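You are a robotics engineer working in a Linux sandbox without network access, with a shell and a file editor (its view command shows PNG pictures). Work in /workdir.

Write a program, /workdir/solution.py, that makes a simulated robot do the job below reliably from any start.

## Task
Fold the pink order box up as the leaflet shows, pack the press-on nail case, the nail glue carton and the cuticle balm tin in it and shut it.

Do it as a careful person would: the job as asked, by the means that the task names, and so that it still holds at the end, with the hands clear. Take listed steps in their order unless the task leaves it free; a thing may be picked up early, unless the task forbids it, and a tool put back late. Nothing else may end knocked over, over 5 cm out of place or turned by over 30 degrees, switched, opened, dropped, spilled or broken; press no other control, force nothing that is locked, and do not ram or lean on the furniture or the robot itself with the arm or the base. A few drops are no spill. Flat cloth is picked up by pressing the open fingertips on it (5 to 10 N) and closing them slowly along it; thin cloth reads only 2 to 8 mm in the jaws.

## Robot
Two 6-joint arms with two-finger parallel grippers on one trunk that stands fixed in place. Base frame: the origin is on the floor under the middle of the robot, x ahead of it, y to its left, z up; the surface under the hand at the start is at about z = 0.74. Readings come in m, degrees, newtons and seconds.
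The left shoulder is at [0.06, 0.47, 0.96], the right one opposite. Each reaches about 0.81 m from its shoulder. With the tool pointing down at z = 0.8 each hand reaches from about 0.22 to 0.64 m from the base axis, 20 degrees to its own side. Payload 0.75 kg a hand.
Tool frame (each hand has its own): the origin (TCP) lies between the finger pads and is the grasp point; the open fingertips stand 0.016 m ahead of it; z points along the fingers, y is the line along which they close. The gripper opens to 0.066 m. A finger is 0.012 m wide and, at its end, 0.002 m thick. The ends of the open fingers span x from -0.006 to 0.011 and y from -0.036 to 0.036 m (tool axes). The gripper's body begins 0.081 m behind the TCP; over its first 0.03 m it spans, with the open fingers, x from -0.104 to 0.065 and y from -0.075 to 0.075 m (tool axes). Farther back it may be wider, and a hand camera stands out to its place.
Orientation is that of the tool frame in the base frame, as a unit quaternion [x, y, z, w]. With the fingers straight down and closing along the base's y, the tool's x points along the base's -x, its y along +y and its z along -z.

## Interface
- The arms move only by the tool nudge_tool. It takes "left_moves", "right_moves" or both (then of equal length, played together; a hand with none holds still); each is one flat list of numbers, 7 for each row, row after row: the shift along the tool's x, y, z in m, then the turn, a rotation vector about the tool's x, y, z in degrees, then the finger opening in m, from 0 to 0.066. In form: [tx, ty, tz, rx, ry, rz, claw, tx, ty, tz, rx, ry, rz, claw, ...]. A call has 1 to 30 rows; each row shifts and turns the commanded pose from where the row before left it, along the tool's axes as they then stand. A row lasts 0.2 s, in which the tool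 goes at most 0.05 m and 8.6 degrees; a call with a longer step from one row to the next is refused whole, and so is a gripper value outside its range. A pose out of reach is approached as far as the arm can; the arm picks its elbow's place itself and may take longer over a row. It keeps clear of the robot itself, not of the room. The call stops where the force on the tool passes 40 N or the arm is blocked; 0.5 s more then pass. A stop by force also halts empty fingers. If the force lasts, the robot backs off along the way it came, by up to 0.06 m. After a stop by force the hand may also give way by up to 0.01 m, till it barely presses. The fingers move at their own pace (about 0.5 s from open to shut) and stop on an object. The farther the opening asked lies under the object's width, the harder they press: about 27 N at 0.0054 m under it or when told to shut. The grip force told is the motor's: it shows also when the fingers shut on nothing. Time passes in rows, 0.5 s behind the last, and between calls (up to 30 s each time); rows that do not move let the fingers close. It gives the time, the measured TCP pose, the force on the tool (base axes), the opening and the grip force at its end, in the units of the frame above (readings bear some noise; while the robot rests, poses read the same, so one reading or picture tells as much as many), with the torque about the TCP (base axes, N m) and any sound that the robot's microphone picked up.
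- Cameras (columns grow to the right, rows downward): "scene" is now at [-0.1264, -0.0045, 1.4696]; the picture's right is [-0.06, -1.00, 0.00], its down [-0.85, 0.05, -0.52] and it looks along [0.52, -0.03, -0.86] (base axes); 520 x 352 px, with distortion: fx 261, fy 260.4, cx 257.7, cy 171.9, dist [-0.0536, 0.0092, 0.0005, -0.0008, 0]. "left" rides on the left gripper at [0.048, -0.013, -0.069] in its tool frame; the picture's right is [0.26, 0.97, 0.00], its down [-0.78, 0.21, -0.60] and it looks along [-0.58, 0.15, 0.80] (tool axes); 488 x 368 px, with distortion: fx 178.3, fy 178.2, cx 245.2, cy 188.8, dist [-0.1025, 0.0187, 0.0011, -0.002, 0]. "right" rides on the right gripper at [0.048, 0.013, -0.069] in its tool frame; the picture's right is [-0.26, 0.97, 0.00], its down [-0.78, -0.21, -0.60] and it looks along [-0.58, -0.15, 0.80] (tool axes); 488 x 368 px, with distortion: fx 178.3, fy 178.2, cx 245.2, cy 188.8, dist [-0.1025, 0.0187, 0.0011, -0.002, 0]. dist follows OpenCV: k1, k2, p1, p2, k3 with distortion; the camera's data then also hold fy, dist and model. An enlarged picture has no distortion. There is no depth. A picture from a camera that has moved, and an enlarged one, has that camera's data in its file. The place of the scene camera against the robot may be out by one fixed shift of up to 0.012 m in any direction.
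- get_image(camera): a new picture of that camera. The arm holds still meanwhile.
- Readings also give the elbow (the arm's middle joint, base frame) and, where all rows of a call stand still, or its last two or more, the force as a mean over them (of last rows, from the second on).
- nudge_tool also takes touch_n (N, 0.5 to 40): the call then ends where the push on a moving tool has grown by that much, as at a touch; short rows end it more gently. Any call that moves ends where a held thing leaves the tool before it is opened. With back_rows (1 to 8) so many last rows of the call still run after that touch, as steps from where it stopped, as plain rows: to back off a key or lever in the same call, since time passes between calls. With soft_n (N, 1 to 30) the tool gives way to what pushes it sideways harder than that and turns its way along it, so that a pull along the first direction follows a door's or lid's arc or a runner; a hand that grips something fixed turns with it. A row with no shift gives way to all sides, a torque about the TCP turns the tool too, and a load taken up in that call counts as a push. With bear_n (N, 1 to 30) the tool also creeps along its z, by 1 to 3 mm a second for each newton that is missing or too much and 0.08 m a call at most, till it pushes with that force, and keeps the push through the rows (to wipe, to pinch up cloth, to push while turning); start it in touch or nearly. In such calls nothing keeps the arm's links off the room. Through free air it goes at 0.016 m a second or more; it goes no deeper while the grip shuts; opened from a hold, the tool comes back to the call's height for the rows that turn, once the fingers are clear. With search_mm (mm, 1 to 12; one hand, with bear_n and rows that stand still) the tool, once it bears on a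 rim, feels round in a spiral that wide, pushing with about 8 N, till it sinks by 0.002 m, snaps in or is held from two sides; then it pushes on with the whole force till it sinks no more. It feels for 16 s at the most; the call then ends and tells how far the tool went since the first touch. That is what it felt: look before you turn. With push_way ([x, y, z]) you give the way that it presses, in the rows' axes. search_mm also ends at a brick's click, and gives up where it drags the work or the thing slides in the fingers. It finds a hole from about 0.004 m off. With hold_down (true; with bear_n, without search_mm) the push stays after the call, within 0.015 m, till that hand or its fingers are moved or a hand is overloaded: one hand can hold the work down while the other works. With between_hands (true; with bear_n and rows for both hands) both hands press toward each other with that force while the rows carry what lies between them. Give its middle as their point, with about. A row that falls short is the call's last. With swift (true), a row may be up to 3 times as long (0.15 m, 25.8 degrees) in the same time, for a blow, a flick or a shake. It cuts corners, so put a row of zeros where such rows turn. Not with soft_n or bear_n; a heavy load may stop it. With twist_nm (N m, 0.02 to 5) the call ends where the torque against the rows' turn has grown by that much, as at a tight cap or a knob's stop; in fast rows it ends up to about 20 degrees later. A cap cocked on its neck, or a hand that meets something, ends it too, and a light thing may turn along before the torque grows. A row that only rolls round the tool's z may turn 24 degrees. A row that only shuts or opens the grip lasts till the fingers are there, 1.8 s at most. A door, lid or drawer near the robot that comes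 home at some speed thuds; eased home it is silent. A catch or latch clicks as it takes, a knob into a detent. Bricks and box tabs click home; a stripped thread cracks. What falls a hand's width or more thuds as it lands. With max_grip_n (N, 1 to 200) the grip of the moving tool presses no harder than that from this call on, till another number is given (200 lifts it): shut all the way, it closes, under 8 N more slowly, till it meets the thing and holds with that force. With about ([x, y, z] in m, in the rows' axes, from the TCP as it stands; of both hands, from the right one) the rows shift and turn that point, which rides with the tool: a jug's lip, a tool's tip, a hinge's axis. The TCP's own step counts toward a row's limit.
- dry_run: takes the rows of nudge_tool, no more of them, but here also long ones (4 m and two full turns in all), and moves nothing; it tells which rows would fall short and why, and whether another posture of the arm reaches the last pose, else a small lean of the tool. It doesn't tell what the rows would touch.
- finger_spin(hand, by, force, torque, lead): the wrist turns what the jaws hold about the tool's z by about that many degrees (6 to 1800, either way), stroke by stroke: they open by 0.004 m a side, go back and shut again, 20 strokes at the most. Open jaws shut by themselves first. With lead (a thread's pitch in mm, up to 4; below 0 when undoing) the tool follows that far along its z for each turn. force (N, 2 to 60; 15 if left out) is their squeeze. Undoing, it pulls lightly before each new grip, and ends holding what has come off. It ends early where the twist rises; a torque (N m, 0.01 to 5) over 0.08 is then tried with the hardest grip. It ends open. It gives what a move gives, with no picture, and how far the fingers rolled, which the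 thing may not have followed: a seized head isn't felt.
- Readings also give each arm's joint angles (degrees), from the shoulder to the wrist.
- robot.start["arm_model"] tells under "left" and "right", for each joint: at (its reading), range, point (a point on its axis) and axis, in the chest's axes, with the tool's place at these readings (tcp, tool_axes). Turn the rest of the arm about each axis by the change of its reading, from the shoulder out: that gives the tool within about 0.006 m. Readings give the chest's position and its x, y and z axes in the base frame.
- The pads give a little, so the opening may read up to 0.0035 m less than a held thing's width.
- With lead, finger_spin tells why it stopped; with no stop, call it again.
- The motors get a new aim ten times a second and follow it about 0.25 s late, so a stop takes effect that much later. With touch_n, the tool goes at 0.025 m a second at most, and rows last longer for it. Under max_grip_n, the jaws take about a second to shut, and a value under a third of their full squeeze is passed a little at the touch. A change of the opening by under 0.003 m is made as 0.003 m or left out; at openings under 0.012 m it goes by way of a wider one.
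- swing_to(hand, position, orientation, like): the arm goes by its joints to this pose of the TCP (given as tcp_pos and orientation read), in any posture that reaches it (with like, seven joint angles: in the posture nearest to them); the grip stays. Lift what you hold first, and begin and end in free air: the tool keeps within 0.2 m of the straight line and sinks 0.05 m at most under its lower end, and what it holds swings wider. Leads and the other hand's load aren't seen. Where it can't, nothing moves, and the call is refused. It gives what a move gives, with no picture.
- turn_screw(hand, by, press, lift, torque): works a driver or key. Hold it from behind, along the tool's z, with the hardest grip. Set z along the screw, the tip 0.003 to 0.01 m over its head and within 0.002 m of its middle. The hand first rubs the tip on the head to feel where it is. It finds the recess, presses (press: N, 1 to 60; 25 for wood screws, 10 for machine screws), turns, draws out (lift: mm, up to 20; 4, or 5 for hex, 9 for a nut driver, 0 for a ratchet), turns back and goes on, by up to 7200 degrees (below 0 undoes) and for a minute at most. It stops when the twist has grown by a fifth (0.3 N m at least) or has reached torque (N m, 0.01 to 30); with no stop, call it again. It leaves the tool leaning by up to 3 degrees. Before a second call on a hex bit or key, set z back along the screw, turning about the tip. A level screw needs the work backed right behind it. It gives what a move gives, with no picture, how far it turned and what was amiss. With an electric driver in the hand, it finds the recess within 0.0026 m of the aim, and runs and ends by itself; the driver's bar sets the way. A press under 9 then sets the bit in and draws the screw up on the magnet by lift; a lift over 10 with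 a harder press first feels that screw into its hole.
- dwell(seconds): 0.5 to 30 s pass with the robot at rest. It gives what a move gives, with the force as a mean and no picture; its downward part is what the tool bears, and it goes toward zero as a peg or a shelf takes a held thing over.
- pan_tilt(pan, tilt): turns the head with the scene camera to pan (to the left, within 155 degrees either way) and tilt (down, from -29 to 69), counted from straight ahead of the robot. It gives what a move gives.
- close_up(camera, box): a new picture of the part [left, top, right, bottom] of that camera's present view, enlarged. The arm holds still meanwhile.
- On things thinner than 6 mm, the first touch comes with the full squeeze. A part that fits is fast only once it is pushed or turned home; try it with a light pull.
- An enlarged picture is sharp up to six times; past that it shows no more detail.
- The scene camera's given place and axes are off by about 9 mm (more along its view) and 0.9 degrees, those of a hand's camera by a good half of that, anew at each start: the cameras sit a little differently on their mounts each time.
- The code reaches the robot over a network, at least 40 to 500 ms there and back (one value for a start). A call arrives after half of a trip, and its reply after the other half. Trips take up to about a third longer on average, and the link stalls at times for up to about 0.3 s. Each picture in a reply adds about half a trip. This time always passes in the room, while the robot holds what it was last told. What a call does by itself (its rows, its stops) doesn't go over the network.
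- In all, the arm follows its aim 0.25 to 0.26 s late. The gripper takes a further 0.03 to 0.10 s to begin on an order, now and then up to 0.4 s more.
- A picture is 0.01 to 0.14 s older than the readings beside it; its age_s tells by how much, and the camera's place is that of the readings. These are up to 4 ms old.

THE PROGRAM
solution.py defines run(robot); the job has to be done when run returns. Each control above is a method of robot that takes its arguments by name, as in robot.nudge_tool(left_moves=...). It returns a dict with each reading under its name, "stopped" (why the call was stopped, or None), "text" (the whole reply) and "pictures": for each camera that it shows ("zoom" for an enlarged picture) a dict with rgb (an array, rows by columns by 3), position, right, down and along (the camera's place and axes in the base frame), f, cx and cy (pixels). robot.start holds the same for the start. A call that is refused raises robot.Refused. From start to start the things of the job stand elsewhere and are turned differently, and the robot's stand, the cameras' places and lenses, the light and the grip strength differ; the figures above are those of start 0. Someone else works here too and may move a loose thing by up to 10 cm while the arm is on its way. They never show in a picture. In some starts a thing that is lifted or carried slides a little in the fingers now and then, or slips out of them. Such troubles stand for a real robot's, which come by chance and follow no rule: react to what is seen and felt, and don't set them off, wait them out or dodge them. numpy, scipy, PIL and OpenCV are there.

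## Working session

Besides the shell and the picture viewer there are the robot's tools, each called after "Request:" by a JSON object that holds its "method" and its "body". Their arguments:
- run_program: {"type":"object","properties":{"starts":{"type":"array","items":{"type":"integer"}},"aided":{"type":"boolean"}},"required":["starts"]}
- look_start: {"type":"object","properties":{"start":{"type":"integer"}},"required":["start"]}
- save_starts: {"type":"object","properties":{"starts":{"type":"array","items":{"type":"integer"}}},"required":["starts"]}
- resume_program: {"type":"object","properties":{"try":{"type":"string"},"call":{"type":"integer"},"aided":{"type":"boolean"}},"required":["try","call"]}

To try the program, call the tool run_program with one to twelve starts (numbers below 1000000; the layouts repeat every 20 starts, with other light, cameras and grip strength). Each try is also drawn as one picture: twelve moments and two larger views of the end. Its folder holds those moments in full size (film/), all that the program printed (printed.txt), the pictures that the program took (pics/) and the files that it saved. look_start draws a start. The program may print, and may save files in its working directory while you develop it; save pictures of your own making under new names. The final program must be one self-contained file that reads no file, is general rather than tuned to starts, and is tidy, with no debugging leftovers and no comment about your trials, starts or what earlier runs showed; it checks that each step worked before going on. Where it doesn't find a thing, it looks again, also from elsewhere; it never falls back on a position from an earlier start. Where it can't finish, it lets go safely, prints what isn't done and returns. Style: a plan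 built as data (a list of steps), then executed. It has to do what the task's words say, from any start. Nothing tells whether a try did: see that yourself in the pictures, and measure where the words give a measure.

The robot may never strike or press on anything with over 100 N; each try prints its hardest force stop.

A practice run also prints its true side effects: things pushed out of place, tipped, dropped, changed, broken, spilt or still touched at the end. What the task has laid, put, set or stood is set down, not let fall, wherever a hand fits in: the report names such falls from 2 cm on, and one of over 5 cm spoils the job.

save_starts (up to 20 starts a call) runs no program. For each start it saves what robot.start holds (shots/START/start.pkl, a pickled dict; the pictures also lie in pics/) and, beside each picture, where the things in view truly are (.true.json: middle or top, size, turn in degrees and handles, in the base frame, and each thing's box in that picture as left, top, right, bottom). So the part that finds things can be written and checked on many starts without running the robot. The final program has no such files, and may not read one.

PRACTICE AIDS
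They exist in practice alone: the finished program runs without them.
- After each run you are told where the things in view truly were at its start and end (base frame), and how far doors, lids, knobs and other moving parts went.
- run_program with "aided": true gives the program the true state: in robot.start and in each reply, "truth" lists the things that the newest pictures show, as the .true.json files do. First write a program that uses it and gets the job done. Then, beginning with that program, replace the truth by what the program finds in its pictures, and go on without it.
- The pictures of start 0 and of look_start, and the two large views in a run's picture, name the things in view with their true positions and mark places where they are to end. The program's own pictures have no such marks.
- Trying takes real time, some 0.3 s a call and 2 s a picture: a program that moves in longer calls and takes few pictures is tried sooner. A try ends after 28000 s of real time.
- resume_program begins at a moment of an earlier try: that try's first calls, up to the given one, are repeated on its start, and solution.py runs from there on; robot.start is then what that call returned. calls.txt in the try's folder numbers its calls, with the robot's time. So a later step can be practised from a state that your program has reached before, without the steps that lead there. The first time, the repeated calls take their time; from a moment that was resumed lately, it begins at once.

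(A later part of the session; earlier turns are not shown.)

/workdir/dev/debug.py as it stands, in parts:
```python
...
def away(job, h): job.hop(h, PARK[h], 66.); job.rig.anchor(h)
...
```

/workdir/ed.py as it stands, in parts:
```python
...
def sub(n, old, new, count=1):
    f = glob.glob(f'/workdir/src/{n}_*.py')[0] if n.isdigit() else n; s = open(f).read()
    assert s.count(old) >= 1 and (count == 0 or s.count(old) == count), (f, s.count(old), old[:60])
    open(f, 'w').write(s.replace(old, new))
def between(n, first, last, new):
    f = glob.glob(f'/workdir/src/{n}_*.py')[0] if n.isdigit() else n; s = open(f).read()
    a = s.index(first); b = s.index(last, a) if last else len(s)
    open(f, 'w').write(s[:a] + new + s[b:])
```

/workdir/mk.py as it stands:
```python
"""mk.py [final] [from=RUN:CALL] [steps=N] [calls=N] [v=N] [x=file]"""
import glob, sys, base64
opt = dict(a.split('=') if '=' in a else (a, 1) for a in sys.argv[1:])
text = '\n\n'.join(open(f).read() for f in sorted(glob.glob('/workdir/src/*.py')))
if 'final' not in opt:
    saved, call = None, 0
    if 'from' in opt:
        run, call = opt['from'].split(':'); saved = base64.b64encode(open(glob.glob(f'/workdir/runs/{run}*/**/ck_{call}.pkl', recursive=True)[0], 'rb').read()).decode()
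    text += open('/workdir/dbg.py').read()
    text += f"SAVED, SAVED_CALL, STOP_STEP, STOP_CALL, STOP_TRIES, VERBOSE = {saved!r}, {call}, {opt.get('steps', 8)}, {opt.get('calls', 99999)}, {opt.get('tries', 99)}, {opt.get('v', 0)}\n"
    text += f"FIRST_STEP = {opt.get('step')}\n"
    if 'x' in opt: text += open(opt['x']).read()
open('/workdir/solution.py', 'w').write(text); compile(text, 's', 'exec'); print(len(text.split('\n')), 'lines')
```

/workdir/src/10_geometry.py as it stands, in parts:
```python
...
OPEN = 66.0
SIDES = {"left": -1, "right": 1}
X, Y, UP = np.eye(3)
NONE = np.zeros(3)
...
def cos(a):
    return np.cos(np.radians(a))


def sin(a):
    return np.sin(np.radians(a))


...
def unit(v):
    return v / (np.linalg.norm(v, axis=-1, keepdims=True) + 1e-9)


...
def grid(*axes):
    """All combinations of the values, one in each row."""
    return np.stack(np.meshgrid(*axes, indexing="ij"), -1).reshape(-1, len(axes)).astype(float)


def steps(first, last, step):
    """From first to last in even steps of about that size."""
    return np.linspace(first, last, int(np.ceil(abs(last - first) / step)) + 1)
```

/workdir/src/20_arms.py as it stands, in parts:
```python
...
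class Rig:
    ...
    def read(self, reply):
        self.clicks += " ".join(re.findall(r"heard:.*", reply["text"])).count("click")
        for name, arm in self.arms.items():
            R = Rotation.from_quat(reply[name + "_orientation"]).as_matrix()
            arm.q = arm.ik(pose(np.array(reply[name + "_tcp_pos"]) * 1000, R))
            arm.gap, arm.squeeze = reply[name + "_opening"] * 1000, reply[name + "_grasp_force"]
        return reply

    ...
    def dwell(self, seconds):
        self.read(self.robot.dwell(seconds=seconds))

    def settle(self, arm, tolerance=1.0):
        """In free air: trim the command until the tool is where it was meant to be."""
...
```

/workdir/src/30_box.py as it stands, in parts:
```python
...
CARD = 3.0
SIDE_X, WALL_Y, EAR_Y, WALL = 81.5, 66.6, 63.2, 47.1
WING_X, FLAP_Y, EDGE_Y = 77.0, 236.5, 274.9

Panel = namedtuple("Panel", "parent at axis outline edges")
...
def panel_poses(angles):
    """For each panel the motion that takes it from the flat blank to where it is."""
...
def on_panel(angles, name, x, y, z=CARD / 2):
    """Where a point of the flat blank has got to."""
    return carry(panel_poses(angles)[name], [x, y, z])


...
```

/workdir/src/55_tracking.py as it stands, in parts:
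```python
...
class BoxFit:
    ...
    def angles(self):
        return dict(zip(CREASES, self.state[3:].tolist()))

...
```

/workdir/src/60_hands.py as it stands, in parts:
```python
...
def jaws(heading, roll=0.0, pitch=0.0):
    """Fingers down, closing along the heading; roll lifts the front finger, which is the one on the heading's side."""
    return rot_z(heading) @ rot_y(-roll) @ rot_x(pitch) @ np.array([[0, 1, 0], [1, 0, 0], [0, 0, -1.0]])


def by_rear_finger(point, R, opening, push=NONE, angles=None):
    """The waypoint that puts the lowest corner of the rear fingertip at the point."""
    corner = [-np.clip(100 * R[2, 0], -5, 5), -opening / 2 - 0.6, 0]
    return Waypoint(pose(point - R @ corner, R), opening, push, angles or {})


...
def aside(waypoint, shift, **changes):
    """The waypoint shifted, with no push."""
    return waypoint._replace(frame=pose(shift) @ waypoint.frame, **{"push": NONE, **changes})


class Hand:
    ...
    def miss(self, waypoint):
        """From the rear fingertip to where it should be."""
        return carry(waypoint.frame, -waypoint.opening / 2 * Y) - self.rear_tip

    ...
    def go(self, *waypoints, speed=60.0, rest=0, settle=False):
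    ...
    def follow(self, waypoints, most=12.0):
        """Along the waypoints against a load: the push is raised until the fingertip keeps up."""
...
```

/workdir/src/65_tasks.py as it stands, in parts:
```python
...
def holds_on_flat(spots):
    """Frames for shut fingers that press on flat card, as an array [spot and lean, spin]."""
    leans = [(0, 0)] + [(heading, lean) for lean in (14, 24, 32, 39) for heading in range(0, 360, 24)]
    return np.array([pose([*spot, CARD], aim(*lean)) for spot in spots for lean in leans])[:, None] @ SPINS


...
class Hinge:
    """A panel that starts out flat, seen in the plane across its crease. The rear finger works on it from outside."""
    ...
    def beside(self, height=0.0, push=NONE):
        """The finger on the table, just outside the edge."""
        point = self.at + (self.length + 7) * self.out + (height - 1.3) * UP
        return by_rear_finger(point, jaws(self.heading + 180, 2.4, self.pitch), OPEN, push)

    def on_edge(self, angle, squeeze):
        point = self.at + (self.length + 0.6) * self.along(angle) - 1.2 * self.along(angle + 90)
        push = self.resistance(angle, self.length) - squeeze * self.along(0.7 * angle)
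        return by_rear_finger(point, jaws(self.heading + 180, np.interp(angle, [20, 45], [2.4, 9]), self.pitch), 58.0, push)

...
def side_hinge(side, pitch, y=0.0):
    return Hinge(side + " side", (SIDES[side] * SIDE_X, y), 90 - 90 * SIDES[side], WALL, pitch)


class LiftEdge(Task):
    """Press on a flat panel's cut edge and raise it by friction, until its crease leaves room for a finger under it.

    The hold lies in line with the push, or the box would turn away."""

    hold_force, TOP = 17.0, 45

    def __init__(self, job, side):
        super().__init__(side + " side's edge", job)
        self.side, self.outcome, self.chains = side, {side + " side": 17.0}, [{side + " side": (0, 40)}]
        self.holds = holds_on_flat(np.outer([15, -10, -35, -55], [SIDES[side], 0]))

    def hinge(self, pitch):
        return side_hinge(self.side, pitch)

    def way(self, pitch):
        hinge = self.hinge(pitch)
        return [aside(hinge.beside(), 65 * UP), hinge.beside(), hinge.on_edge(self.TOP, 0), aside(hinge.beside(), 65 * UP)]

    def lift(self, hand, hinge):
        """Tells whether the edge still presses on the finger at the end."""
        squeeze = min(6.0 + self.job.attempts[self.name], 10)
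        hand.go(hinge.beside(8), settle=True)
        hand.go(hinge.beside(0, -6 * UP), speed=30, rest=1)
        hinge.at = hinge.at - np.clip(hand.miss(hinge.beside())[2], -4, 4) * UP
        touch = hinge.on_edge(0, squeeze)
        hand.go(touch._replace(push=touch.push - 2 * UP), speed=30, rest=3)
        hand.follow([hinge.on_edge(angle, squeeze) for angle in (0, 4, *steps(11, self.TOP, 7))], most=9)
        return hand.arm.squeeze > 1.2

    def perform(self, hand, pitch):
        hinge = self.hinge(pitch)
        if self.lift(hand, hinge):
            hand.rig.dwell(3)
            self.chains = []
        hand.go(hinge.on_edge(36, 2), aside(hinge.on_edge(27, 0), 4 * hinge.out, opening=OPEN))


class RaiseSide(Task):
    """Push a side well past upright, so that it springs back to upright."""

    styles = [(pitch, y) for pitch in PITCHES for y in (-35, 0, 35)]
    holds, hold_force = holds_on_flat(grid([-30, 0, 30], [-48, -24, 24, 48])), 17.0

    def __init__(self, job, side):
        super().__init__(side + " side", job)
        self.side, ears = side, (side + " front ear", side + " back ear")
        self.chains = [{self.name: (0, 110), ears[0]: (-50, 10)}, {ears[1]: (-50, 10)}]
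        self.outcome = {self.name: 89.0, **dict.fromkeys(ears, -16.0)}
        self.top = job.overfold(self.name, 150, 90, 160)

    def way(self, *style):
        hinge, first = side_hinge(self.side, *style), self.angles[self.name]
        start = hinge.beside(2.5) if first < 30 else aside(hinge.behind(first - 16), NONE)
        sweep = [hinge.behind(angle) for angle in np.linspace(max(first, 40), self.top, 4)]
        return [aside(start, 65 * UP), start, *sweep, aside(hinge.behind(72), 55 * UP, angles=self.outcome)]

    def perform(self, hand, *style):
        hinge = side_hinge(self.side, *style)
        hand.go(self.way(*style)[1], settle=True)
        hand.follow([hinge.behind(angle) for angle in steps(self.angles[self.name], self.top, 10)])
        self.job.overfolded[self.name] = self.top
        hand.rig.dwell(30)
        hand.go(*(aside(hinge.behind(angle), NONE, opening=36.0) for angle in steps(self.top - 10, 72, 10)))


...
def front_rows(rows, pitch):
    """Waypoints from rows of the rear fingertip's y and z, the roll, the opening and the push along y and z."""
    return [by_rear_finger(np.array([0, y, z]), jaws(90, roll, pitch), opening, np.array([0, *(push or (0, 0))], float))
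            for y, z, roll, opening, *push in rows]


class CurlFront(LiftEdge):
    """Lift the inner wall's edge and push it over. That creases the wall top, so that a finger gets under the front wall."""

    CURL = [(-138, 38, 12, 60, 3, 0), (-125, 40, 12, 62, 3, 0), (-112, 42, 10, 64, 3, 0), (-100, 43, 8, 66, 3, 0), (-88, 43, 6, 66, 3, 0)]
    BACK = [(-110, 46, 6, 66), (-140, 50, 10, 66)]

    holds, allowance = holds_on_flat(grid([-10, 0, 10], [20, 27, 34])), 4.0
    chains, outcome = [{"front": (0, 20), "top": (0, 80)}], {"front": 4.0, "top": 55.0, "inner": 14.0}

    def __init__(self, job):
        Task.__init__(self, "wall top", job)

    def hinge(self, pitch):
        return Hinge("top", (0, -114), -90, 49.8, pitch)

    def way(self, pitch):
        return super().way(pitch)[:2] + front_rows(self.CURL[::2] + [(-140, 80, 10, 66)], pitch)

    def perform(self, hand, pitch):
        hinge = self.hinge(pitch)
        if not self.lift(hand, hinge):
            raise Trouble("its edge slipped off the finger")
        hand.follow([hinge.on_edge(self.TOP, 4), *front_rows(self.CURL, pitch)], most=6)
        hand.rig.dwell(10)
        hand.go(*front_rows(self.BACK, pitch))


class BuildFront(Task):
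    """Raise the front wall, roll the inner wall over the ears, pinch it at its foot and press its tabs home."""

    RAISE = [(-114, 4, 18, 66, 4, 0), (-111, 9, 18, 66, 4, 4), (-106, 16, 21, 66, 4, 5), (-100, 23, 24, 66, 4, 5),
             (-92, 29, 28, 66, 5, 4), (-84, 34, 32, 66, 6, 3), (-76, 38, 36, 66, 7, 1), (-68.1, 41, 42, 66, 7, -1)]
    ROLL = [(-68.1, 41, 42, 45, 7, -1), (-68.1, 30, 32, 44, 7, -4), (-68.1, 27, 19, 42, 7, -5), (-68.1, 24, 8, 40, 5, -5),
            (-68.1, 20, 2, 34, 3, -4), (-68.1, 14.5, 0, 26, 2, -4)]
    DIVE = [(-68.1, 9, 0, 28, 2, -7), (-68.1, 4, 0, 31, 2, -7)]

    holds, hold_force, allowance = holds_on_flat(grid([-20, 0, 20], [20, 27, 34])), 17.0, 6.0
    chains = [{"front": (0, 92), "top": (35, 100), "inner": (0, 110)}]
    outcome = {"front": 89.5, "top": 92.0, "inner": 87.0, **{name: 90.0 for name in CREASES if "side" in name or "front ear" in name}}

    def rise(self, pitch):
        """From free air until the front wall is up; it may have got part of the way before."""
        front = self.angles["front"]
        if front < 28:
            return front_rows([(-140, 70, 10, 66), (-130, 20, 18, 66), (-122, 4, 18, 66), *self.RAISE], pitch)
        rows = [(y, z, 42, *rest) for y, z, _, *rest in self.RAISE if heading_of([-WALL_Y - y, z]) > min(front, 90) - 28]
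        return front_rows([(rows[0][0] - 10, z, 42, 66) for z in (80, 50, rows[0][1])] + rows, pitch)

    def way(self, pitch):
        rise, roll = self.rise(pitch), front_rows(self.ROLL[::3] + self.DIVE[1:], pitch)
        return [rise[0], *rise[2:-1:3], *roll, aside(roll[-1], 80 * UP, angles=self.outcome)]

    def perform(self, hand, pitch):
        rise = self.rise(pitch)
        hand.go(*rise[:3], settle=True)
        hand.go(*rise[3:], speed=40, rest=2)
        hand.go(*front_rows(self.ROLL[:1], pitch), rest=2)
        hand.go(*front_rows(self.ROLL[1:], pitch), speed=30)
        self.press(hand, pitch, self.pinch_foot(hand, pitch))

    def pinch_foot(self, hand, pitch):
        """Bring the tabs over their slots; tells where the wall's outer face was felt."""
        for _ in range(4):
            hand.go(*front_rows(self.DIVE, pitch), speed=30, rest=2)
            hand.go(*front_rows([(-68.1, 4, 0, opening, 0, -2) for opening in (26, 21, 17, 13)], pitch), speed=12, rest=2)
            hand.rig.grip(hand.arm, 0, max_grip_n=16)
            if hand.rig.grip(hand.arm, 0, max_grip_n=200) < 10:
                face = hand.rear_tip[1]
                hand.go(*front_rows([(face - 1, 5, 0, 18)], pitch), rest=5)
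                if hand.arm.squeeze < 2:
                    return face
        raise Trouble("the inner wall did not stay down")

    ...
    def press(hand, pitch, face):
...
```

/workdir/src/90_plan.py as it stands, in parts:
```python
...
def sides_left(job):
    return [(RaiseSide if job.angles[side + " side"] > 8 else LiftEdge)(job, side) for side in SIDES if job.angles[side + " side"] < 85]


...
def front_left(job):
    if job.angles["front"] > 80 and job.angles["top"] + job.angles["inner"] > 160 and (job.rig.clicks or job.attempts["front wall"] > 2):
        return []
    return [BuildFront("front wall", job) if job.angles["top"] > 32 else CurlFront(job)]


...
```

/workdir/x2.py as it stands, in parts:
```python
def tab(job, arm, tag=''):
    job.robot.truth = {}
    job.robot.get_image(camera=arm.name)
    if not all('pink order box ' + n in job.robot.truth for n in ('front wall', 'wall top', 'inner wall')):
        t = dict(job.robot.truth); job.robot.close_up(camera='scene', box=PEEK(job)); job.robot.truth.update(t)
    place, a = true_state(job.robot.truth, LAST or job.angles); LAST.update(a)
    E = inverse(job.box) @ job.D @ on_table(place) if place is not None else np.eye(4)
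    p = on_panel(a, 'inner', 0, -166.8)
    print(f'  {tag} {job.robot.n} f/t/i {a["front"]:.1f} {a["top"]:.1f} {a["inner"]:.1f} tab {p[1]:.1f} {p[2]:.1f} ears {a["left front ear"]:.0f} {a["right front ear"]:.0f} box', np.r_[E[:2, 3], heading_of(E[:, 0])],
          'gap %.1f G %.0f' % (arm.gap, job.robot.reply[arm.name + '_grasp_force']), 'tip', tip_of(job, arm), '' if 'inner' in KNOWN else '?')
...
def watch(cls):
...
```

Request:
{"method": "resume_program", "body": {"try": "088_start3", "call": 401, "aided": true}}

```text
start 3: the program ran to its end; ended at 1069 s after 60 calls; force stops 1, the hardest at 44 N; side effects: none; picture: runs/089_start3/film.png
truly, at the start (base frame, m): pink order box middle [0.327, -0.123, 0.741], turned -140.0 degrees; press-on nail case middle [0.534, -0.033, 0.756], turned -142.0 degrees; pink order box inside top [0.328, -0.124, 0.743], turned -140.0 degrees; nail glue carton middle [0.486, 0.031, 0.756], turned -142.0 degrees; cuticle balm tin middle [0.44, 0.09, 0.756], turned -142.0 degrees; pink order box back wall middle [0.385, -0.191, 0.741], turned to -0.0 degrees (shut 90.0, open 0.0); pink order box right side middle [0.247, -0.191, 0.741], turned to -0.0 degrees (shut 90.0, open 0.0); pink order box front wall middle [0.268, -0.054, 0.741], turned to -0.0 degrees (shut 90.0, open 0.0); pink order box right back ear middle [0.305, -0.259, 0.741], turned to 0.0 degrees (shut 90.0, open 0.0); pink order box left side middle [0.407, -0.054, 0.741], turned to -0.0 degrees (shut 90.0, open 0.0); pink order box wall top middle [0.251, -0.033, 0.741], turned to -0.0 degrees (shut 90.0, open 0.0); pink order box right front ear middle [0.187, -0.12, 0.741], turned to -0.0 degrees (shut 90.0, open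 0.0); pink order box left back ear middle [0.465, -0.123, 0.741], turned to 0.0 degrees (shut 90.0, open 0.0); pink order box inner wall middle [0.234, -0.013, 0.741], turned to 0.0 degrees (shut 90.0, open 0.0); pink order box left front ear middle [0.347, 0.016, 0.741], turned to -0.0 degrees (shut 90.0, open 0.0); pink order box lid middle [0.44, -0.256, 0.741], turned to -0.0 degrees (shut 90.0, open 0.0)
truly, at the end (base frame, m): pink order box middle [0.328, -0.056, 0.742], turned -146.0 degrees; press-on nail case middle [0.534, -0.033, 0.756], turned -142.0 degrees; pink order box inside top [0.328, -0.058, 0.743], turned -146.0 degrees; nail glue carton middle [0.486, 0.031, 0.756], turned -142.0 degrees; cuticle balm tin middle [0.44, 0.09, 0.756], turned -142.0 degrees; pink order box right lid wing middle [0.35, -0.257, 0.742], turned to 0.2 degrees (shut 90.0, open 0.0); pink order box lid flap middle [0.471, -0.268, 0.742], turned to 0.0 degrees (shut 90.0, open 0.0); pink order box right back ear middle [0.317, -0.14, 0.766], turned to 89.7 degrees (shut 90.0, open 0.0); pink order box lid middle [0.426, -0.201, 0.742], turned to 0.0 degrees (shut 90.0, open 0.0); order box leaflet middle [0.61, -0.424, 0.873], turned -137.0 degrees; pink order box right side middle [0.259, -0.103, 0.765], turned to 88.1 degrees (shut 90.0, open 0.0); pink order box back wall middle [0.378, -0.131, 0.741], turned to -0.0 degrees (shut 90.0, open 0.0); pink order box left back ear middle [0.409, -0.078, 0.765], turned to 90.3 degrees (shut 90.0, open 0.0); pink order box inner wall middle [0.257, 0.047, 0.769], turned to 67.0 degrees (shut 90.0, open 0.0); pink order box left lid wing middle [0.506, -0.151, 0.742], turned to 0.0 degrees (shut 90.0, open 0.0); pink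 order box right front ear middle [0.248, -0.034, 0.766], turned to 89.9 degrees (shut 90.0, open 0.0)
truly, parts that move: pink order box back wall turns from 90 (shut) to 0 (open) degrees: -0 at the start, -2 to 0.4 on the way, -0 at the end; pink order box right side turns from 90 (shut) to 0 (open) degrees: -0 at the start, -0 to 152.4 on the way, 88.1 at the end; pink order box front wall turns from 90 (shut) to 0 (open) degrees: -0 at the start, -0.7 to 18 on the way, 4.2 at the end; pink order box right back ear turns from 90 (shut) to 0 (open) degrees: 0 at the start, -51.5 to 157.2 on the way, 89.7 at the end; pink order box left side turns from 90 (shut) to 0 (open) degrees: -0 at the start, -0 to 152.2 on the way, 89.4 at the end; pink order box wall top turns from 90 (shut) to 0 (open) degrees: -0 at the start, -0.2 to 17.1 on the way, 5.3 at the end; pink order box right front ear turns from 90 (shut) to 0 (open) degrees: -0 at the start, -51.5 to 157.2 on the way, 89.9 at the end; pink order box left back ear turns from 90 (shut) to 0 (open) degrees: 0 at the start, -50.7 to 157.8 on the way, 90.3 at the end
6 0.3 tab -166.8 2.3 ears 90 90 box [ 0.3 -1.3  0.3] gap 58.9 G 4 tip [   4.6 -164.6    2.9] 
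  to [-163.2   12.1] p [6.3 2.2] 423 f/t/i 2.7 1.1 0.7 tab -166.6 7.8 ears 90 90 box [ 0.1 -1.2  0.4] gap 58.9 G 4 tip [   4.5 -164.1    7.9] 
  to [-163.2   12.1] p [6.6 4.6] 425 f/t/i 3.2 1.3 0.8 tab -166.5 8.9 ears 90 90 box [ 0.1 -1.1  0.4] gap 59.2 G 5 tip [   4.5 -164.     9.4] 
  to [-161.8   17.9] p [7.6 5.9] 427 f/t/i 3.2 5.3 4.8 tab -165.4 15.8 ears 90 90 box [ 0.1 -1.1  0.4] gap 59.8 G 7 tip [   4.5 -163.1   16.1] 
  to [-159.8   23.6] p [8.8 6.4] 429 f/t/i -0.0 14.3 15.2 tab -160.6 26.0 ears 90 90 box [-0.  -0.9  0.5] gap 60.2 G 9 tip [   4.5 -158.4   26. ] 
  to [-157.2   28.9] p [9.1 4.6] 431 f/t/i 0.9 15.6 37.5 tab -147.4 41.7 ears 90 90 box [-0.  -0.7  0.6] gap 58.6 G 3 tip [   4.7 -146.9   35.2] 
  to [-153.9   33.9] p [7.7 0.6] 433 f/t/i 1.2 14.7 38.6 tab -147.1 42.1 ears 90 90 box [-0.1 -0.7  0.6] gap 58.2 G 2 tip [   4.5 -145.4   36.3] 
  to [-150.1   38.5] p [ 6.5 -1.7] 435 f/t/i 2.8 14.1 37.8 tab -146.9 43.6 ears 90 90 box [-0.2 -0.7  0.6] gap 58.2 G 2 tip [   4.5 -145.2   37.8] 
  to [-150.1   38.5] p [ 4.9 -0.6] 437 f/t/i 4.3 12.8 35.5 tab -148.1 43.9 ears 90 90 box [-0.3 -0.7  0.6] gap 58.2 G 2 tip [   4.4 -146.5   38.3] 
  to [-137.7   39.5] p [3. 0.] 439 f/t/i 10.2 13.6 40.4 tab -139.3 54.3 ears 90 90 box [-0.4 -0.8  0.6] gap 61.4 G 1 tip [   4.7 -135.9   41. ] 
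  to [-124.7   41.5] p [ 2.3 -0.1] 441 f/t/i 11.1 16.2 50.1 tab -128.9 58.9 ears 90 90 box [-0.5 -0.7  0.6] gap 61.8 G 3 tip [   4.  -125.2   41.6] 
  to [-111.6   43.5] p [ 2.5 -0.1] 443 f/t/i 12.7 17.1 76.2 tab -105.6 59.8 ears 90 90 box [-0.5 -0.7  0.7] gap 61.8 G 2 tip [   3.9 -111.8   43.3] 
  to [-99.6  44.4] p [ 2.5 -0. ] 445 f/t/i 18.0 16.1 94.3 tab -88.1 56.2 ears 90 90 box [-0.6 -0.7  0.6] gap 65.6 G 2 tip [   3.7 -100.4   43.8] 
  to [-87.5  44.4] p [2.9 0. ] 447 f/t/i 17.0 15.1 112.0 tab -79.7 46.1 ears 90 90 box [-0.6 -0.7  0.6] gap 65.3 G 1 tip [  4.3 -86.2  45. ] 
  dwell 449 f/t/i 14.9 14.7 113.9 tab -80.6 44.5 ears 90 90 box [-1.1 -0.9  0.8] gap 65.0 G 1 tip [  3.7 -84.1  45.3] 
  to [-109.5   47.4] p [0. 0.] 451 f/t/i 2.8 8.6 94.2 tab -107.7 49.8 ears 90 90 box [-1.2 -0.8  0.9] gap 65.0 G 0 tip [   4.8 -109.3   44. ] 
  to [-139.6   51.5] p [0. 0.] 453 f/t/i 4.2 5.3 67.0 tab -131.0 51.2 ears 90 90 box [-1.2 -0.9  0.9] gap 64.6 G 0 tip [   3.7 -140.1   48.8] 
  see 461 [0.88] mv 5 err [-0.8  2.5 -0.2] front 5 top 53 inner 14/67
STOPPED debug stop step 2 call 461
```

```bash
cd /workdir && cat ed.py
python3 - <<'E'
import re
p='/workdir/src/65_tasks.py'; s=open(p).read()
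a=s.index('class LiftEdge(Task):'); b=s.index('class RaiseSide(Task):')
s=s[:a]+'''class LiftEdge(Task):
    """Press on a flat panel's cut edge and raise it by friction, until its crease leaves room for a finger under it.

    The hold lies in line with the push, or the box would turn away."""

    hold_force, TOP, SQUEEZE = 17.0, 45, 6.0

    def hinge(self, pitch):
        raise NotImplementedError

    def way(self, pitch):
        hinge = self.hinge(pitch)
        return [aside(hinge.beside(), 65 * UP), hinge.beside(), hinge.on_edge(self.TOP, 0), aside(hinge.beside(), 75 * UP)]

    def perform(self, hand, pitch):
        hinge, squeeze = self.hinge(pitch), self.SQUEEZE + min(self.job.attempts[self.name], 4)
        hand.go(hinge.beside(8), settle=True)
        hand.go(hinge.beside(0, -6 * UP), speed=30, rest=1)
        hinge.at = hinge.at - np.clip(hand.miss(hinge.beside())[2], -4, 4) * UP
        touch = hinge.on_edge(0, squeeze)
        hand.go(touch._replace(push=touch.push - 2 * UP), speed=30, rest=3)
        hand.follow([hinge.on_edge(angle, squeeze) for angle in (0, *steps(190 / hinge.length, self.TOP, 330 / hinge.length))], most=9)
        if hand.arm.squeeze > 1.2:
            hand.rig.dwell(3)
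        hand.go(hinge.on_edge(self.TOP - 9, 2), aside(hinge.on_edge(self.TOP - 18, 0), 4 * hinge.out, opening=OPEN))


class LiftSide(LiftEdge):
    def __init__(self, job, side):
        super().__init__(side + " side's edge", job)
        self.side, self.outcome, self.chains = side, {side + " side": 17.0}, [{side + " side": (0, 40)}]
        self.holds = holds_on_flat(np.outer([15, -10, -35, -55], [SIDES[side], 0]))

    def hinge(self, pitch):
        return side_hinge(self.side, pitch)


'''+s[b:]
a=s.index('class CurlFront(LiftEdge):'); b=s.index('class BuildFront(Task):')
s=s[:a]+'''class LiftFront(LiftEdge):
    holds, TOP, SQUEEZE = holds_on_flat(grid([-10, 0, 10], [-10, 10, 30])), 38, 4.5
    chains, outcome = [{"front": (0, 40), "top": (0, 50)}], {"front": 11.0, "top": 3.0, "inner": 2.0}

    def hinge(self, pitch):
        return Hinge("front", (0, -WALL_Y), -90, -WALL_Y - INNER_EDGE_Y, pitch)


class RaiseFront(Task):
    """Push the front wall up from under the inner wall's edge, and go on to crease the wall top.

    Of its two creases only the weaker would give, so the finger works close beside the one that is wanted."""

    holds, hold_force, ROLL, LEVER = holds_on_flat(grid([-20, 0, 20], [0, 20, 34])), 17.0, 30.0, 9.0
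    chains, outcome = [{"front": (10, 92), "top": (0, 100)}], {"front": 48.0, "top": 55.0, "inner": 8.0}

    def under(self, front, pitch, load=1.0):
        shape = {"front": front, "top": self.angles["top"] + 4 * load, "inner": self.angles["inner"] + 3 * load}
        slope, edge = sum(shape.values()), on_panel(shape, "inner", 0, INNER_EDGE_Y - 0.5, 0)
        lean, room = min(self.ROLL + 5.7, 90 - slope), on_panel(self.angles, "inner", 0, INNER_EDGE_Y, 0)[2] - 2.5
        overlap = np.interp(slope, [58, 85], [min(room / cos(self.ROLL + 5.7), 30), INNER_Y - INNER_EDGE_Y - self.LEVER])
        point, arm = edge + overlap * np.array([0, sin(lean), -cos(lean)]), edge - [0, -WALL_Y, CARD / 2]
        return by_rear_finger(point, jaws(90, self.ROLL, pitch), 60.0, 1.6 * load * unit(np.cross(arm, X)), shape)

    def over(self, top, pitch):
        shape = {"front": 90.5, "top": top, "inner": self.angles["inner"] + 8}
        _, inward, normal = panel_poses(shape)["inner"][:3, :3].T
        push = np.interp(top - self.angles["top"], [4, 16], [0.25, 1]) * (8 * normal - 2 * inward)
        return by_rear_finger(on_panel(shape, "inner", 0, INNER_Y - self.LEVER, -0.5), jaws(90, self.ROLL, pitch), 60.0, push, shape)

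    def way(self, pitch):
        start = aside(self.under(self.angles["front"], pitch, 0), [0, -10, 1], angles={})
        rise = [self.under(front, pitch) for front in np.linspace(self.angles["front"], 90, 4)[1:]]
        return [aside(start, [0, -16, 60]), start, *rise, self.over(100, pitch), aside(self.over(20, pitch), [0, -45, 45], angles=self.outcome)]

    def perform(self, hand, pitch):
        first = self.angles["front"]
        hand.go(aside(self.way(pitch)[1], -10 * Y), self.way(pitch)[1], settle=True)
        hand.follow([self.under(first, pitch, 0), *(self.under(front, pitch) for front in steps(first + 4, 86, 7))], most=5)
        hand.rig.settle(hand.arm)
        hand.follow([self.over(top, pitch) for top in steps(self.angles["top"] + 4, 102, 12)], most=6)
        hand.rig.dwell(20)
        hand.go(*(aside(self.over(top, pitch), NONE) for top in (80, 55)), aside(self.over(20, pitch), [0, -20, 10]), speed=40)


'''+s[b:]
open(p,'w').write(s)
p='/workdir/src/30_box.py'; s=open(p).read()
s=s.replace('WING_X, FLAP_Y, EDGE_Y = 77.0, 236.5, 274.9','WING_X, FLAP_Y, EDGE_Y = 77.0, 236.5, 274.9\nINNER_Y, INNER_EDGE_Y = -120.4, -163.8'); open(p,'w').write(s)
p='/workdir/src/90_plan.py'; s=open(p).read()
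s=s.replace('else LiftEdge)(job, side)','else LiftSide)(job, side)')
s=s.replace('''    return [BuildFront("front wall", job) if job.angles["top"] > 32 else CurlFront(job)]''','''    if job.attempts["front wall"] and job.angles["top"] + job.angles["inner"] > 42:
        return [BuildFront("inner wall", job)]
    return [LiftFront("front edge", job) if on_panel(job.angles, "inner", 0, INNER_EDGE_Y, 0)[2] < 9 else RaiseFront("front wall", job)]''')
s=s.replace('job.rig.clicks or job.attempts["front wall"] > 2','job.rig.clicks or job.attempts["inner wall"] > 2')
open(p,'w').write(s)
E
grep -n "def steps" -A4 src/10_geometry.py; sed -i "s/job.robot.n} f\/t\/i/job.robot.n} fti/; s/ears {a\[\"left front ear\"\]:.0f} {a\[\"right front ear\"\]:.0f} //" xw.py
cp xw.py x2.py; cat >> x2.py <<'E'
watch(LiftEdge); watch(RaiseFront)
E
python3 mk.py from=088_start3:401 calls=480 x=x2.py
```

```text
"""tiny edit helper: from ed import *; sub('65', old, new)"""
import glob
def sub(n, old, new, count=1):
    f = glob.glob(f'/workdir/src/{n}_*.py')[0] if n.isdigit() else n; s = open(f).read()
    assert s.count(old) >= 1 and (count == 0 or s.count(old) == count), (f, s.count(old), old[:60])
    open(f, 'w').write(s.replace(old, new))
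def between(n, first, last, new):
    f = glob.glob(f'/workdir/src/{n}_*.py')[0] if n.isdigit() else n; s = open(f).read()
    a = s.index(first); b = s.index(last, a) if last else len(s)
    open(f, 'w').write(s[:a] + new + s[b:])
133:def steps(first, last, step):
134-    """From first to last in even steps of about that size."""
135-    return np.linspace(first, last, int(np.ceil(abs(last - first) / step)) + 1)
2319 lines
```

Request:
{"method": "resume_program", "body": {"try": "088_start3", "call": 401, "aided": true}}

```text
start 3: the program ran to its end; ended at 1199 s after 152 calls; force stops 0; side effects: none; picture: runs/090_start3/film.png
truly, at the start (base frame, m): pink order box middle [0.327, -0.123, 0.741], turned -140.0 degrees; press-on nail case middle [0.534, -0.033, 0.756], turned -142.0 degrees; pink order box inside top [0.328, -0.124, 0.743], turned -140.0 degrees; nail glue carton middle [0.486, 0.031, 0.756], turned -142.0 degrees; cuticle balm tin middle [0.44, 0.09, 0.756], turned -142.0 degrees; pink order box back wall middle [0.385, -0.191, 0.741], turned to -0.0 degrees (shut 90.0, open 0.0); pink order box right side middle [0.247, -0.191, 0.741], turned to -0.0 degrees (shut 90.0, open 0.0); pink order box front wall middle [0.268, -0.054, 0.741], turned to -0.0 degrees (shut 90.0, open 0.0); pink order box right back ear middle [0.305, -0.259, 0.741], turned to 0.0 degrees (shut 90.0, open 0.0); pink order box left side middle [0.407, -0.054, 0.741], turned to -0.0 degrees (shut 90.0, open 0.0); pink order box wall top middle [0.251, -0.033, 0.741], turned to -0.0 degrees (shut 90.0, open 0.0); pink order box right front ear middle [0.187, -0.12, 0.741], turned to -0.0 degrees (shut 90.0, open 0.0); pink order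 box left back ear middle [0.465, -0.123, 0.741], turned to 0.0 degrees (shut 90.0, open 0.0); pink order box inner wall middle [0.234, -0.013, 0.741], turned to 0.0 degrees (shut 90.0, open 0.0); pink order box left front ear middle [0.347, 0.016, 0.741], turned to -0.0 degrees (shut 90.0, open 0.0); pink order box lid middle [0.44, -0.256, 0.741], turned to -0.0 degrees (shut 90.0, open 0.0)
truly, at the end (base frame, m): pink order box middle [0.379, -0.099, 0.742], turned -141.0 degrees; press-on nail case middle [0.534, -0.033, 0.756], turned -142.0 degrees; pink order box inside top [0.38, -0.101, 0.743], turned -141.0 degrees; nail glue carton middle [0.486, 0.031, 0.756], turned -142.0 degrees; cuticle balm tin middle [0.44, 0.09, 0.756], turned -142.0 degrees; pink order box right lid wing middle [0.416, -0.298, 0.742], turned to 0.2 degrees (shut 90.0, open 0.0); pink order box right back ear middle [0.376, -0.183, 0.764], turned to 89.7 degrees (shut 90.0, open 0.0); pink order box right side middle [0.316, -0.15, 0.765], turned to 91.6 degrees (shut 90.0, open 0.0); order box leaflet middle [0.61, -0.424, 0.873], turned -137.0 degrees; pink order box lid middle [0.488, -0.236, 0.742], turned to -0.0 degrees (shut 90.0, open 0.0); pink order box lid flap middle [0.539, -0.299, 0.742], turned to 0.0 degrees (shut 90.0, open 0.0); pink order box back wall middle [0.435, -0.17, 0.742], turned to -0.0 degrees (shut 90.0, open 0.0); pink order box right front ear middle [0.3, -0.084, 0.764], turned to 93.9 degrees (shut 90.0, open 0.0); pink order box left back ear middle [0.461, -0.115, 0.764], turned to 90.3 degrees (shut 90.0, open 0.0); pink order box inner wall middle [0.326, -0.033, 0.807], turned to 1.5 degrees (shut 90.0, open 0.0); pink order box wall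 top middle [0.32, -0.026, 0.782], turned to 56.9 degrees (shut 90.0, open 0.0)
truly, parts that move: pink order box back wall turns from 90 (shut) to 0 (open) degrees: -0 at the start, -0.7 to 0.1 on the way, -0 at the end; pink order box right side turns from 90 (shut) to 0 (open) degrees: -0 at the start, -0 to 91.7 on the way, 91.6 at the end; pink order box front wall turns from 90 (shut) to 0 (open) degrees: -0 at the start, -0 to 91.3 on the way, 52.2 at the end; pink order box right back ear turns from 90 (shut) to 0 (open) degrees: 0 at the start, 0 to 89.7 on the way, 89.7 at the end; pink order box left side turns from 90 (shut) to 0 (open) degrees: -0 at the start, -0 to 91.7 on the way, 91.5 at the end; pink order box wall top turns from 90 (shut) to 0 (open) degrees: -0 at the start, -0 to 97 on the way, 56.9 at the end; pink order box right front ear turns from 90 (shut) to 0 (open) degrees: -0 at the start, -0 to 108.1 on the way, 93.9 at the end; pink order box left back ear turns from 90 (shut) to 0 (open) degrees: 0 at the start, 0 to 90.3 on the way, 90.3 at the end
o [-77.9  65.4] p [1.2 0.2] 509 fti 77.5 13.2 3.6 tab -73.2 100.5 box [-2.  -1.2  0.3] gap 60.2 G 1 tip [ -3.9 -78.2  65.7] 
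  to [-70.8  66.3] p [ 1.4 -0. ] 511 fti 84.1 13.0 3.5 tab -62.1 100.6 box [-2.  -1.3  0.3] gap 60.2 G 0 tip [ -4.1 -70.6  66.1] 
  to [-65.6  66. ] p [ 2.1 -0. ] 513 fti 89.0 12.6 3.3 tab -54.1 100.0 box [-2.  -1.3  0.3] gap 60.2 G 0 tip [ -4.1 -65.5  66.2] 
  to [-62.6  65.6] p [ 7.6 -1.5] 515 fti 90.8 17.9 5.0 tab -45.1 97.4 box [-2.  -1.3  0.3] gap 60.5 G 2 tip [ -4.4 -61.3  65.7] 
  to [-59.7  64.6] p [ 6.6 -2.7] 517 fti 91.3 25.0 7.6 tab -36.6 93.1 box [-2.2 -1.3  0.3] gap 60.5 G 2 tip [ -4.4 -58.4  64.7] 
  to [-57.1  63. ] p [ 4.8 -3.2] 519 fti 91.3 31.9 8.0 tab -31.2 89.1 box [-2.1 -1.3  0.4] gap 60.2 G 1 tip [ -4.3 -56.6  64. ] 
  to [-54.8  61. ] p [ 4.2 -4.2] 521 fti 91.3 40.9 8.0 tab -25.3 83.2 box [-2.1 -1.2  0.4] gap 59.8 G 0 tip [ -4.3 -54.5  62.6] 
  to [-52.9  58.6] p [ 3.9 -5.7] 523 fti 91.3 56.8 8.0 tab -17.3 70.9 box [-2.3 -1.2  0.5] gap 59.5 G 0 tip [ -4.3 -51.7  59.1] 
  to [-51.5  55.9] p [ 2.6 -6. ] 525 fti 91.1 73.1 8.0 tab -13.2 56.6 box [-2.4 -1.1  0.5] gap 59.2 G 0 tip [ -4.4 -50.2  55.7] 
  to [-50.6  53. ] p [ 1.3 -5.9] 527 fti 91.0 80.7 8.0 tab -12.7 49.7 box [-2.5 -1.1  0.5] gap 59.5 G 0 tip [ -4.4 -49.8  53.5] 
  to [-50.3  50. ] p [ 0.2 -6.1] 529 fti 91.1 81.6 8.0 tab -12.6 48.8 box [-2.5 -1.1  0.5] gap 59.5 G 0 tip [ -4.4 -49.6  53.2] 
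  to [-50.6  46.9] p [-1.1 -7.2] 531 fti 91.1 83.2 7.9 tab -12.6 47.4 box [-2.4 -1.1  0.5] gap 59.2 G 0 tip [ -4.4 -49.7  52.6] 
  to [-50.6  46.9] p [-1.3 -8.9] 533 fti 90.6 93.8 7.4 tab -13.9 38.5 box [-2.5 -1.1  0.5] gap 58.6 G 0 tip [ -4.5 -49.8  50.1] 
  to [-50.6  46.9] p [-1.4 -9.9] 535 fti 90.6 93.9 7.4 tab -13.9 38.4 box [-2.6 -1.1  0.5] gap 58.6 G 0 tip [ -4.5 -49.9  50. ] 
  to [-50.6  46.9] p [ -1.5 -10.8] 537 fti 90.6 94.1 7.4 tab -14.0 38.2 box [-2.6 -1.1  0.5] gap 58.2 G 0 tip [ -4.6 -49.9  49.9] 
  dwell 539 fti 90.3 97.0 10.1 tab -15.3 33.8 box [-3.1 -1.2  0.7] gap 58.2 G 0 tip [ -4.9 -50.4  48.7] 
  to [-50.6  53. ] p [0. 0.] 541 fti 90.5 87.8 4.5 tab -13.0 46.4 box [-3.  -1.3  0.7] gap 59.8 G 0 tip [ -4.7 -50.   52.2] 
  to [-53.4  59.4] p [0. 0.] 543 fti 86.4 79.0 3.6 tab -17.4 59.0 box [-3.1 -1.1  0.7] gap 59.8 G 0 tip [ -4.6 -53.8  55.7] 
  to [-81.1  75.1] p [0. 0.] 545 fti 56.4 58.6 1.7 tab -68.9 88.3 box [-3.1 -1.2  0.8] gap 59.8 G 0 tip [ -4.9 -82.2  67.1] 
  see 553 [0.9] mv 7 front 53 top 53/57 inner 8/2
STOPPED debug stop step 2 call 553
```

```bash
cd /workdir && head -42 runs/090_start3/printed.txt | cut -c1-150 | sed 's/  */ /g'
```

```text
@401 t0 front edge: L(-16,)1 m22 hold [-10. 30. 3.] lean 14 cpu 1
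 to [-170.3 9.6] p [0. 0.] 409 fti 0.6 0.2 0.2 tab -166.8 2.9 box [ 0.5 -1.1 0.2] gap 65.9 G 0 tip [ 5.3 -169.9 10.2] 
 to [-170.3 1.6] p [-0. -6.] 411 fti -0.0 0.2 0.2 tab -166.8 1.8 box [ 0.4 -1.2 0.3] gap 65.3 G 0 tip [ 4.7 -170.9 2.2] 
 to [-163.9 2.3] p [ 4.5 -2. ] 413 fti -0.0 0.5 0.2 tab -166.8 2.1 box [ 0.4 -1.1 0.3] gap 58.6 G 1 tip [ 4.8 -164.3 2.6] 
 to [-163.9 2.3] p [4.5 0. ] 415 fti -0.0 0.5 0.2 tab -166.8 2.1 box [ 0.3 -1. 0.3] gap 58.6 G 1 tip [ 4.8 -164.3 2.6] 
 to [-163.8 5.7] p [ 4.5 -0. ] 417 fti -0.0 0.7 0.3 tab -166.8 2.4 box [ 0.2 -0.9 0.4] gap 58.9 G 2 tip [ 4.8 -164.3 2.9] 
 to [-163.6 11.3] p [4.6 1.8] 419 fti 2.6 0.8 0.4 tab -166.6 7.1 box [ 0.1 -0.9 0.4] gap 59.5 G 5 tip [ 4.8 -163.9 7.3] 
 to [-163. 16.8] p [5. 4.3] 421 fti 4.4 3.8 3.3 tab -165.7 15.3 box [ 0.1 -0.8 0.4] gap 60.2 G 6 tip [ 4.8 -163. 15.8] 
 to [-162. 22.3] p [5.4 4.8] 423 fti 5.3 6.3 5.7 tab -164.4 21.0 box [ 0.2 -0.7 0.5] gap 59.5 G 4 tip [ 4.9 -161.9 21.1] 
 to [-160.8 27.8] p [5.8 5.3] 425 fti 6.4 9.6 8.9 tab -161.9 28.1 box [ 0.1 -0.7 0.5] gap 59.8 G 4 tip [ 4.9 -159.8 28. ] 
 to [-159.3 33.2] p [6.1 4.8] 427 fti 7.5 12.1 11.3 tab -159.4 33.7 box [ 0. -0.6 0.5] gap 59.5 G 5 tip [ 5.2 -157.3 33.5] 
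 to [-157.4 38.4] p [6.2 4.2] 429 fti 9.5 13.8 12.8 tab -156.7 39.3 box [-0. -0.6 0.5] gap 59.5 G 4 tip [ 4.8 -154.7 39.1] 
 to [-155.3 43.6] p [6.3 3.3] 431 fti 10.9 19.6 14.8 tab -151.2 46.8 box [-0. -0.7 0.5] gap 59.5 G 4 tip [ 4.8 -150. 45.8] 
 to [-152.9 48.7] p [5.8 1.6] 433 fti 12.6 19.7 14.3 tab -150.1 49.1 box [-0.1 -0.6 0.5] gap 58.9 G 2 tip [ 4.8 -148.8 48.3] 
 to [-150.2 53.6] p [5.6 0.9] 435 fti 15.7 19.8 13.8 tab -147.6 53.3 box [-0.1 -0.6 0.5] gap 58.9 G 1 tip [ 4.8 -146.5 52.5] 
 to [-147.2 58.3] p [5.6 0.4] 437 fti 18.7 20.8 13.0 tab -144.6 57.7 box [-0.1 -0.6 0.5] gap 58.9 G 2 tip [ 4.9 -144. 56.5] 
 to [-144. 62.8] p [5.6 0.2] 439 fti 23.9 20.8 11.6 tab -140.1 63.9 box [-0.1 -0.6 0.6] gap 58.6 G 2 tip [ 4.8 -139.6 62.9] 
 dwell 441 fti 25.0 20.8 11.6 tab -138.9 65.3 box [-0.3 -0.6 0.6] gap 58.9 G 2 tip [ 4.8 -138.3 64.5] 
 to [-152.2 49.9] p [2.3 0. ] 443 fti 20.8 14.4 5.7 tab -151.2 52.5 box [-0.4 -0.7 0.7] gap 58.2 G 0 tip [ 4.9 -149.8 52. ] 
 to [-166.4 35.7] p [0. 0.] 445 fti 8.9 8.1 0.6 tab -163.8 24.8 box [-0.3 -0.7 0.7] gap 65.9 G 0 tip [ 4.3 -166.5 36.2] 
 see 452 [0.9] mv 5 front 11 top -0/8
@452 t1048 move R [ 330. -55. -146.] > [ 354. -79. -144.] > [ 378. -103. -142.] cpu 2
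@452 t1089 front wall: L(16,)1 m18 hold [ 0. 34. 3.] lean 32 cpu 4
 to [-170. 5.1] p [0. 0.] 482 fti 8.8 8.0 0.6 tab -163.8 24.5 box [-0.4 -1.2 0. ] gap 59.8 G 0 tip [ -4.8 -169.8 6. ] 
 to [-160. 5.1] p [0. 0.] 485 fti 8.8 8.0 0.6 tab -163.8 24.5 box [-0.6 -1.1 0.1] gap 59.8 G 0 tip [ -4.9 -159.4 4.9] 
 to [-150. 4.1] p [0. 0.] 487 fti 8.8 8.0 0.6 tab -163.8 24.5 box [-0.7 -1.2 0.1] gap 59.8 G 0 tip [ -5.1 -149.7 4. ] 
 to [-146.6 16.3] p [0.5 1.5] 489 fti 13.3 9.0 1.0 tab -161.2 33.2 box [-0.7 -1.2 0.2] gap 60.2 G 0 tip [ -5. -147.2 12.3] 
 to [-142.6 26.5] p [1.2 2.8] 491 fti 17.9 11.9 3.3 tab -156.1 44.7 box [-0.9 -1.1 0.1] gap 60.2 G 1 tip [ -5. -142. 23.5] 
 to [-137.4 36.1] p [1.9 3.4] 493 fti 24.1 13.6 4.6 tab -149.2 56.1 box [-1. -1.1 0.2] gap 60.2 G 0 tip [ -5. -135.5 35.2] 
 to [-131.2 45.1] p [2.3 3.1] 495 fti 28.4 15.8 6.4 tab -142.3 64.4 box [-1.2 -1.2 0.1] gap 60.2 G 1 tip [ -5.3 -128.9 43.6] 
 to [-124. 53.4] p [2.6 2.8] 497 fti 34.7 15.8 6.4 tab -134.9 72.4 box [-1.5 -1.2 0.2] gap 60.2 G 0 tip [ -5.4 -122.6 50.7] 
 to [-116.5 60.4] p [3.1 2.8] 499 fti 45.3 15.0 5.5 tab -122.0 83.1 box [-1.7 -1.3 0.2] gap 60.2 G 0 tip [ -5.3 -113.9 60.9] 
 to [-108.8 63.8] p [3.1 1.6] 501 fti 52.7 14.8 5.4 tab -111.3 89.5 box [-1.9 -1.2 0.3] gap 60.2 G 1 tip [ -5.3 -106. 66.8] 
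 to [-100.6 65.3] p [1.9 0.8] 503 fti 57.1 14.6 5.3 tab -104.7 92.6 box [-1.9 -1.3 0.3] gap 60.2 G 0 tip [ -5.1 -100.3 66.4] 
 to [-92.7 65.8] p [1.8 0.6] 505 fti 63.8 14.4 4.9 tab -94.3 96.4 box [-1.9 -1.2 0.3] gap 60.2 G 1 tip [ -4.6 -92.3 66.3] 
 to [-85. 65.3] p [1.6 0.4] 507 fti 71.2 14.0 4.3 tab -82.7 99.2 box [-1.9 -1.2 0.3] gap 60.2 G 0 tip [ -4.4 -84.4 66.2] 
 to [-77.9 65.4] p [1.2 0.2] 509 fti 77.5 13.2 3.6 tab -73.2 100.5 box [-2. -1.2 0.3] gap 60.2 G 1 tip [ -3.9 -78.2 65.7] 
 to [-70.8 66.3] p [ 1.4 -0. ] 511 fti 84.1 13.0 3.5 tab -62.1 100.6 box [-2. -1.3 0.3] gap 60.2 G 0 tip [ -4.1 -70.6 66.1] 
 to [-65.6 66. ] p [ 2.1 -0. ] 513 fti 89.0 12.6 3.3 tab -54.1 100.0 box [-2. -1.3 0.3] gap 60.2 G 0 tip [ -4.1 -65.5 66.2] 
 to [-62.6 65.6] p [ 7.6 -1.5] 515 fti 90.8 17.9 5.0 tab -45.1 97.4 box [-2. -1.3 0.3] gap 60.5 G 2 tip [ -4.4 -61.3 65.7] 
 to [-59.7 64.6] p [ 6.6 -2.7] 517 fti 91.3 25.0 7.6 tab -36.6 93.1 box [-2.2 -1.3 0.3] gap 60.5 G 2 tip [ -4.4 -58.4 64.7] 
 to [-57.1 63. ] p [ 4.8 -3.2] 519 fti 91.3 31.9 8.0 tab -31.2 89.1 box [-2.1 -1.3 0.4] gap 60.2 G 1 tip [ -4.3 -56.6 64. ] 
```

```bash
cd /workdir && python3 - <<'E'
from ed import *
between('65','    RAISE = [(-114, 4, 18','    DIVE = [','''    ROLL = [(-68.1, 43, 43, 43, 7, -1), (-68.1, 32, 32, 42, 7, -4), (-68.1, 27, 19, 42, 7, -5), (-68.1, 24, 8, 40, 5, -5),
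            (-68.1, 20, 2, 34, 3, -4), (-68.1, 14.5, 0, 26, 2, -4)]
''')
between('65','    def rise(self, pitch):','    def pinch_foot','''    def rise(self, pitch):
        """From free air until the front wall is up, with the front finger above the inner wall's edge."""
        turn = np.linspace(min(self.angles["front"], 80) - 22, 90, 7)
        rows = [(*on_panel({"front": front}, "front", 0, -108, 0)[1:], np.interp(front, [30, 70], [32, 43]), OPEN,
                 *np.interp(front, [50, 90], [0, 7]) * np.array([sin(front), cos(front) - 0.15])) for front in turn]
        return front_rows([(rows[0][0] - 10, z, 32, OPEN) for z in (85, 50)] + rows, pitch)

    def way(self, pitch):
        roll = front_rows(self.ROLL[::3] + self.DIVE[1:], pitch)
        return [*self.rise(pitch)[::2], *roll, aside(roll[-1], 80 * UP, angles=self.outcome)]

    def perform(self, hand, pitch):
        rise = self.rise(pitch)
        hand.go(*rise[:3], settle=True)
        hand.go(*rise[3:], speed=40, rest=2)
        hand.go(*front_rows(self.ROLL[:1], pitch), rest=2)
        hand.go(*front_rows(self.ROLL[1:], pitch), speed=30)
        self.press(hand, pitch, self.pinch_foot(hand, pitch))

''')
sub('65','steps(self.angles["top"] + 4, 102, 12)], most=6)','steps(self.angles["top"] + 4, 110, 12)], most=6)')
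sub('65','{"front": 48.0, "top": 55.0, "inner": 8.0}','{"front": 51.0, "top": 60.0, "inner": 3.0}')
E
cp xw.py x2.py; cat >> x2.py <<'E'
watch(BuildFront)
E
python3 mk.py from=090_start3:553 calls=560 x=x2.py; ls runs/090_start3/ck_* 
```

```text
runs/090_start3/ck_401.pkl
runs/090_start3/ck_452.pklTraceback (most recent call last):
  File "/workdir/mk.py", line 8, in <module>
    run, call = opt['from'].split(':'); saved = base64.b64encode(open(glob.glob(f'/workdir/runs/{run}*/**/ck_{call}.pkl', recursive=True)[0], 'rb').read()).decode()
                                                                      ~~~~~~~~~~~~~~~~~~~~~~~~~~~~~~~~~~~~~~~~~~~~~~~~~~~~~~~~~~~~~~~~~~~^^^
IndexError: list index out of range
```

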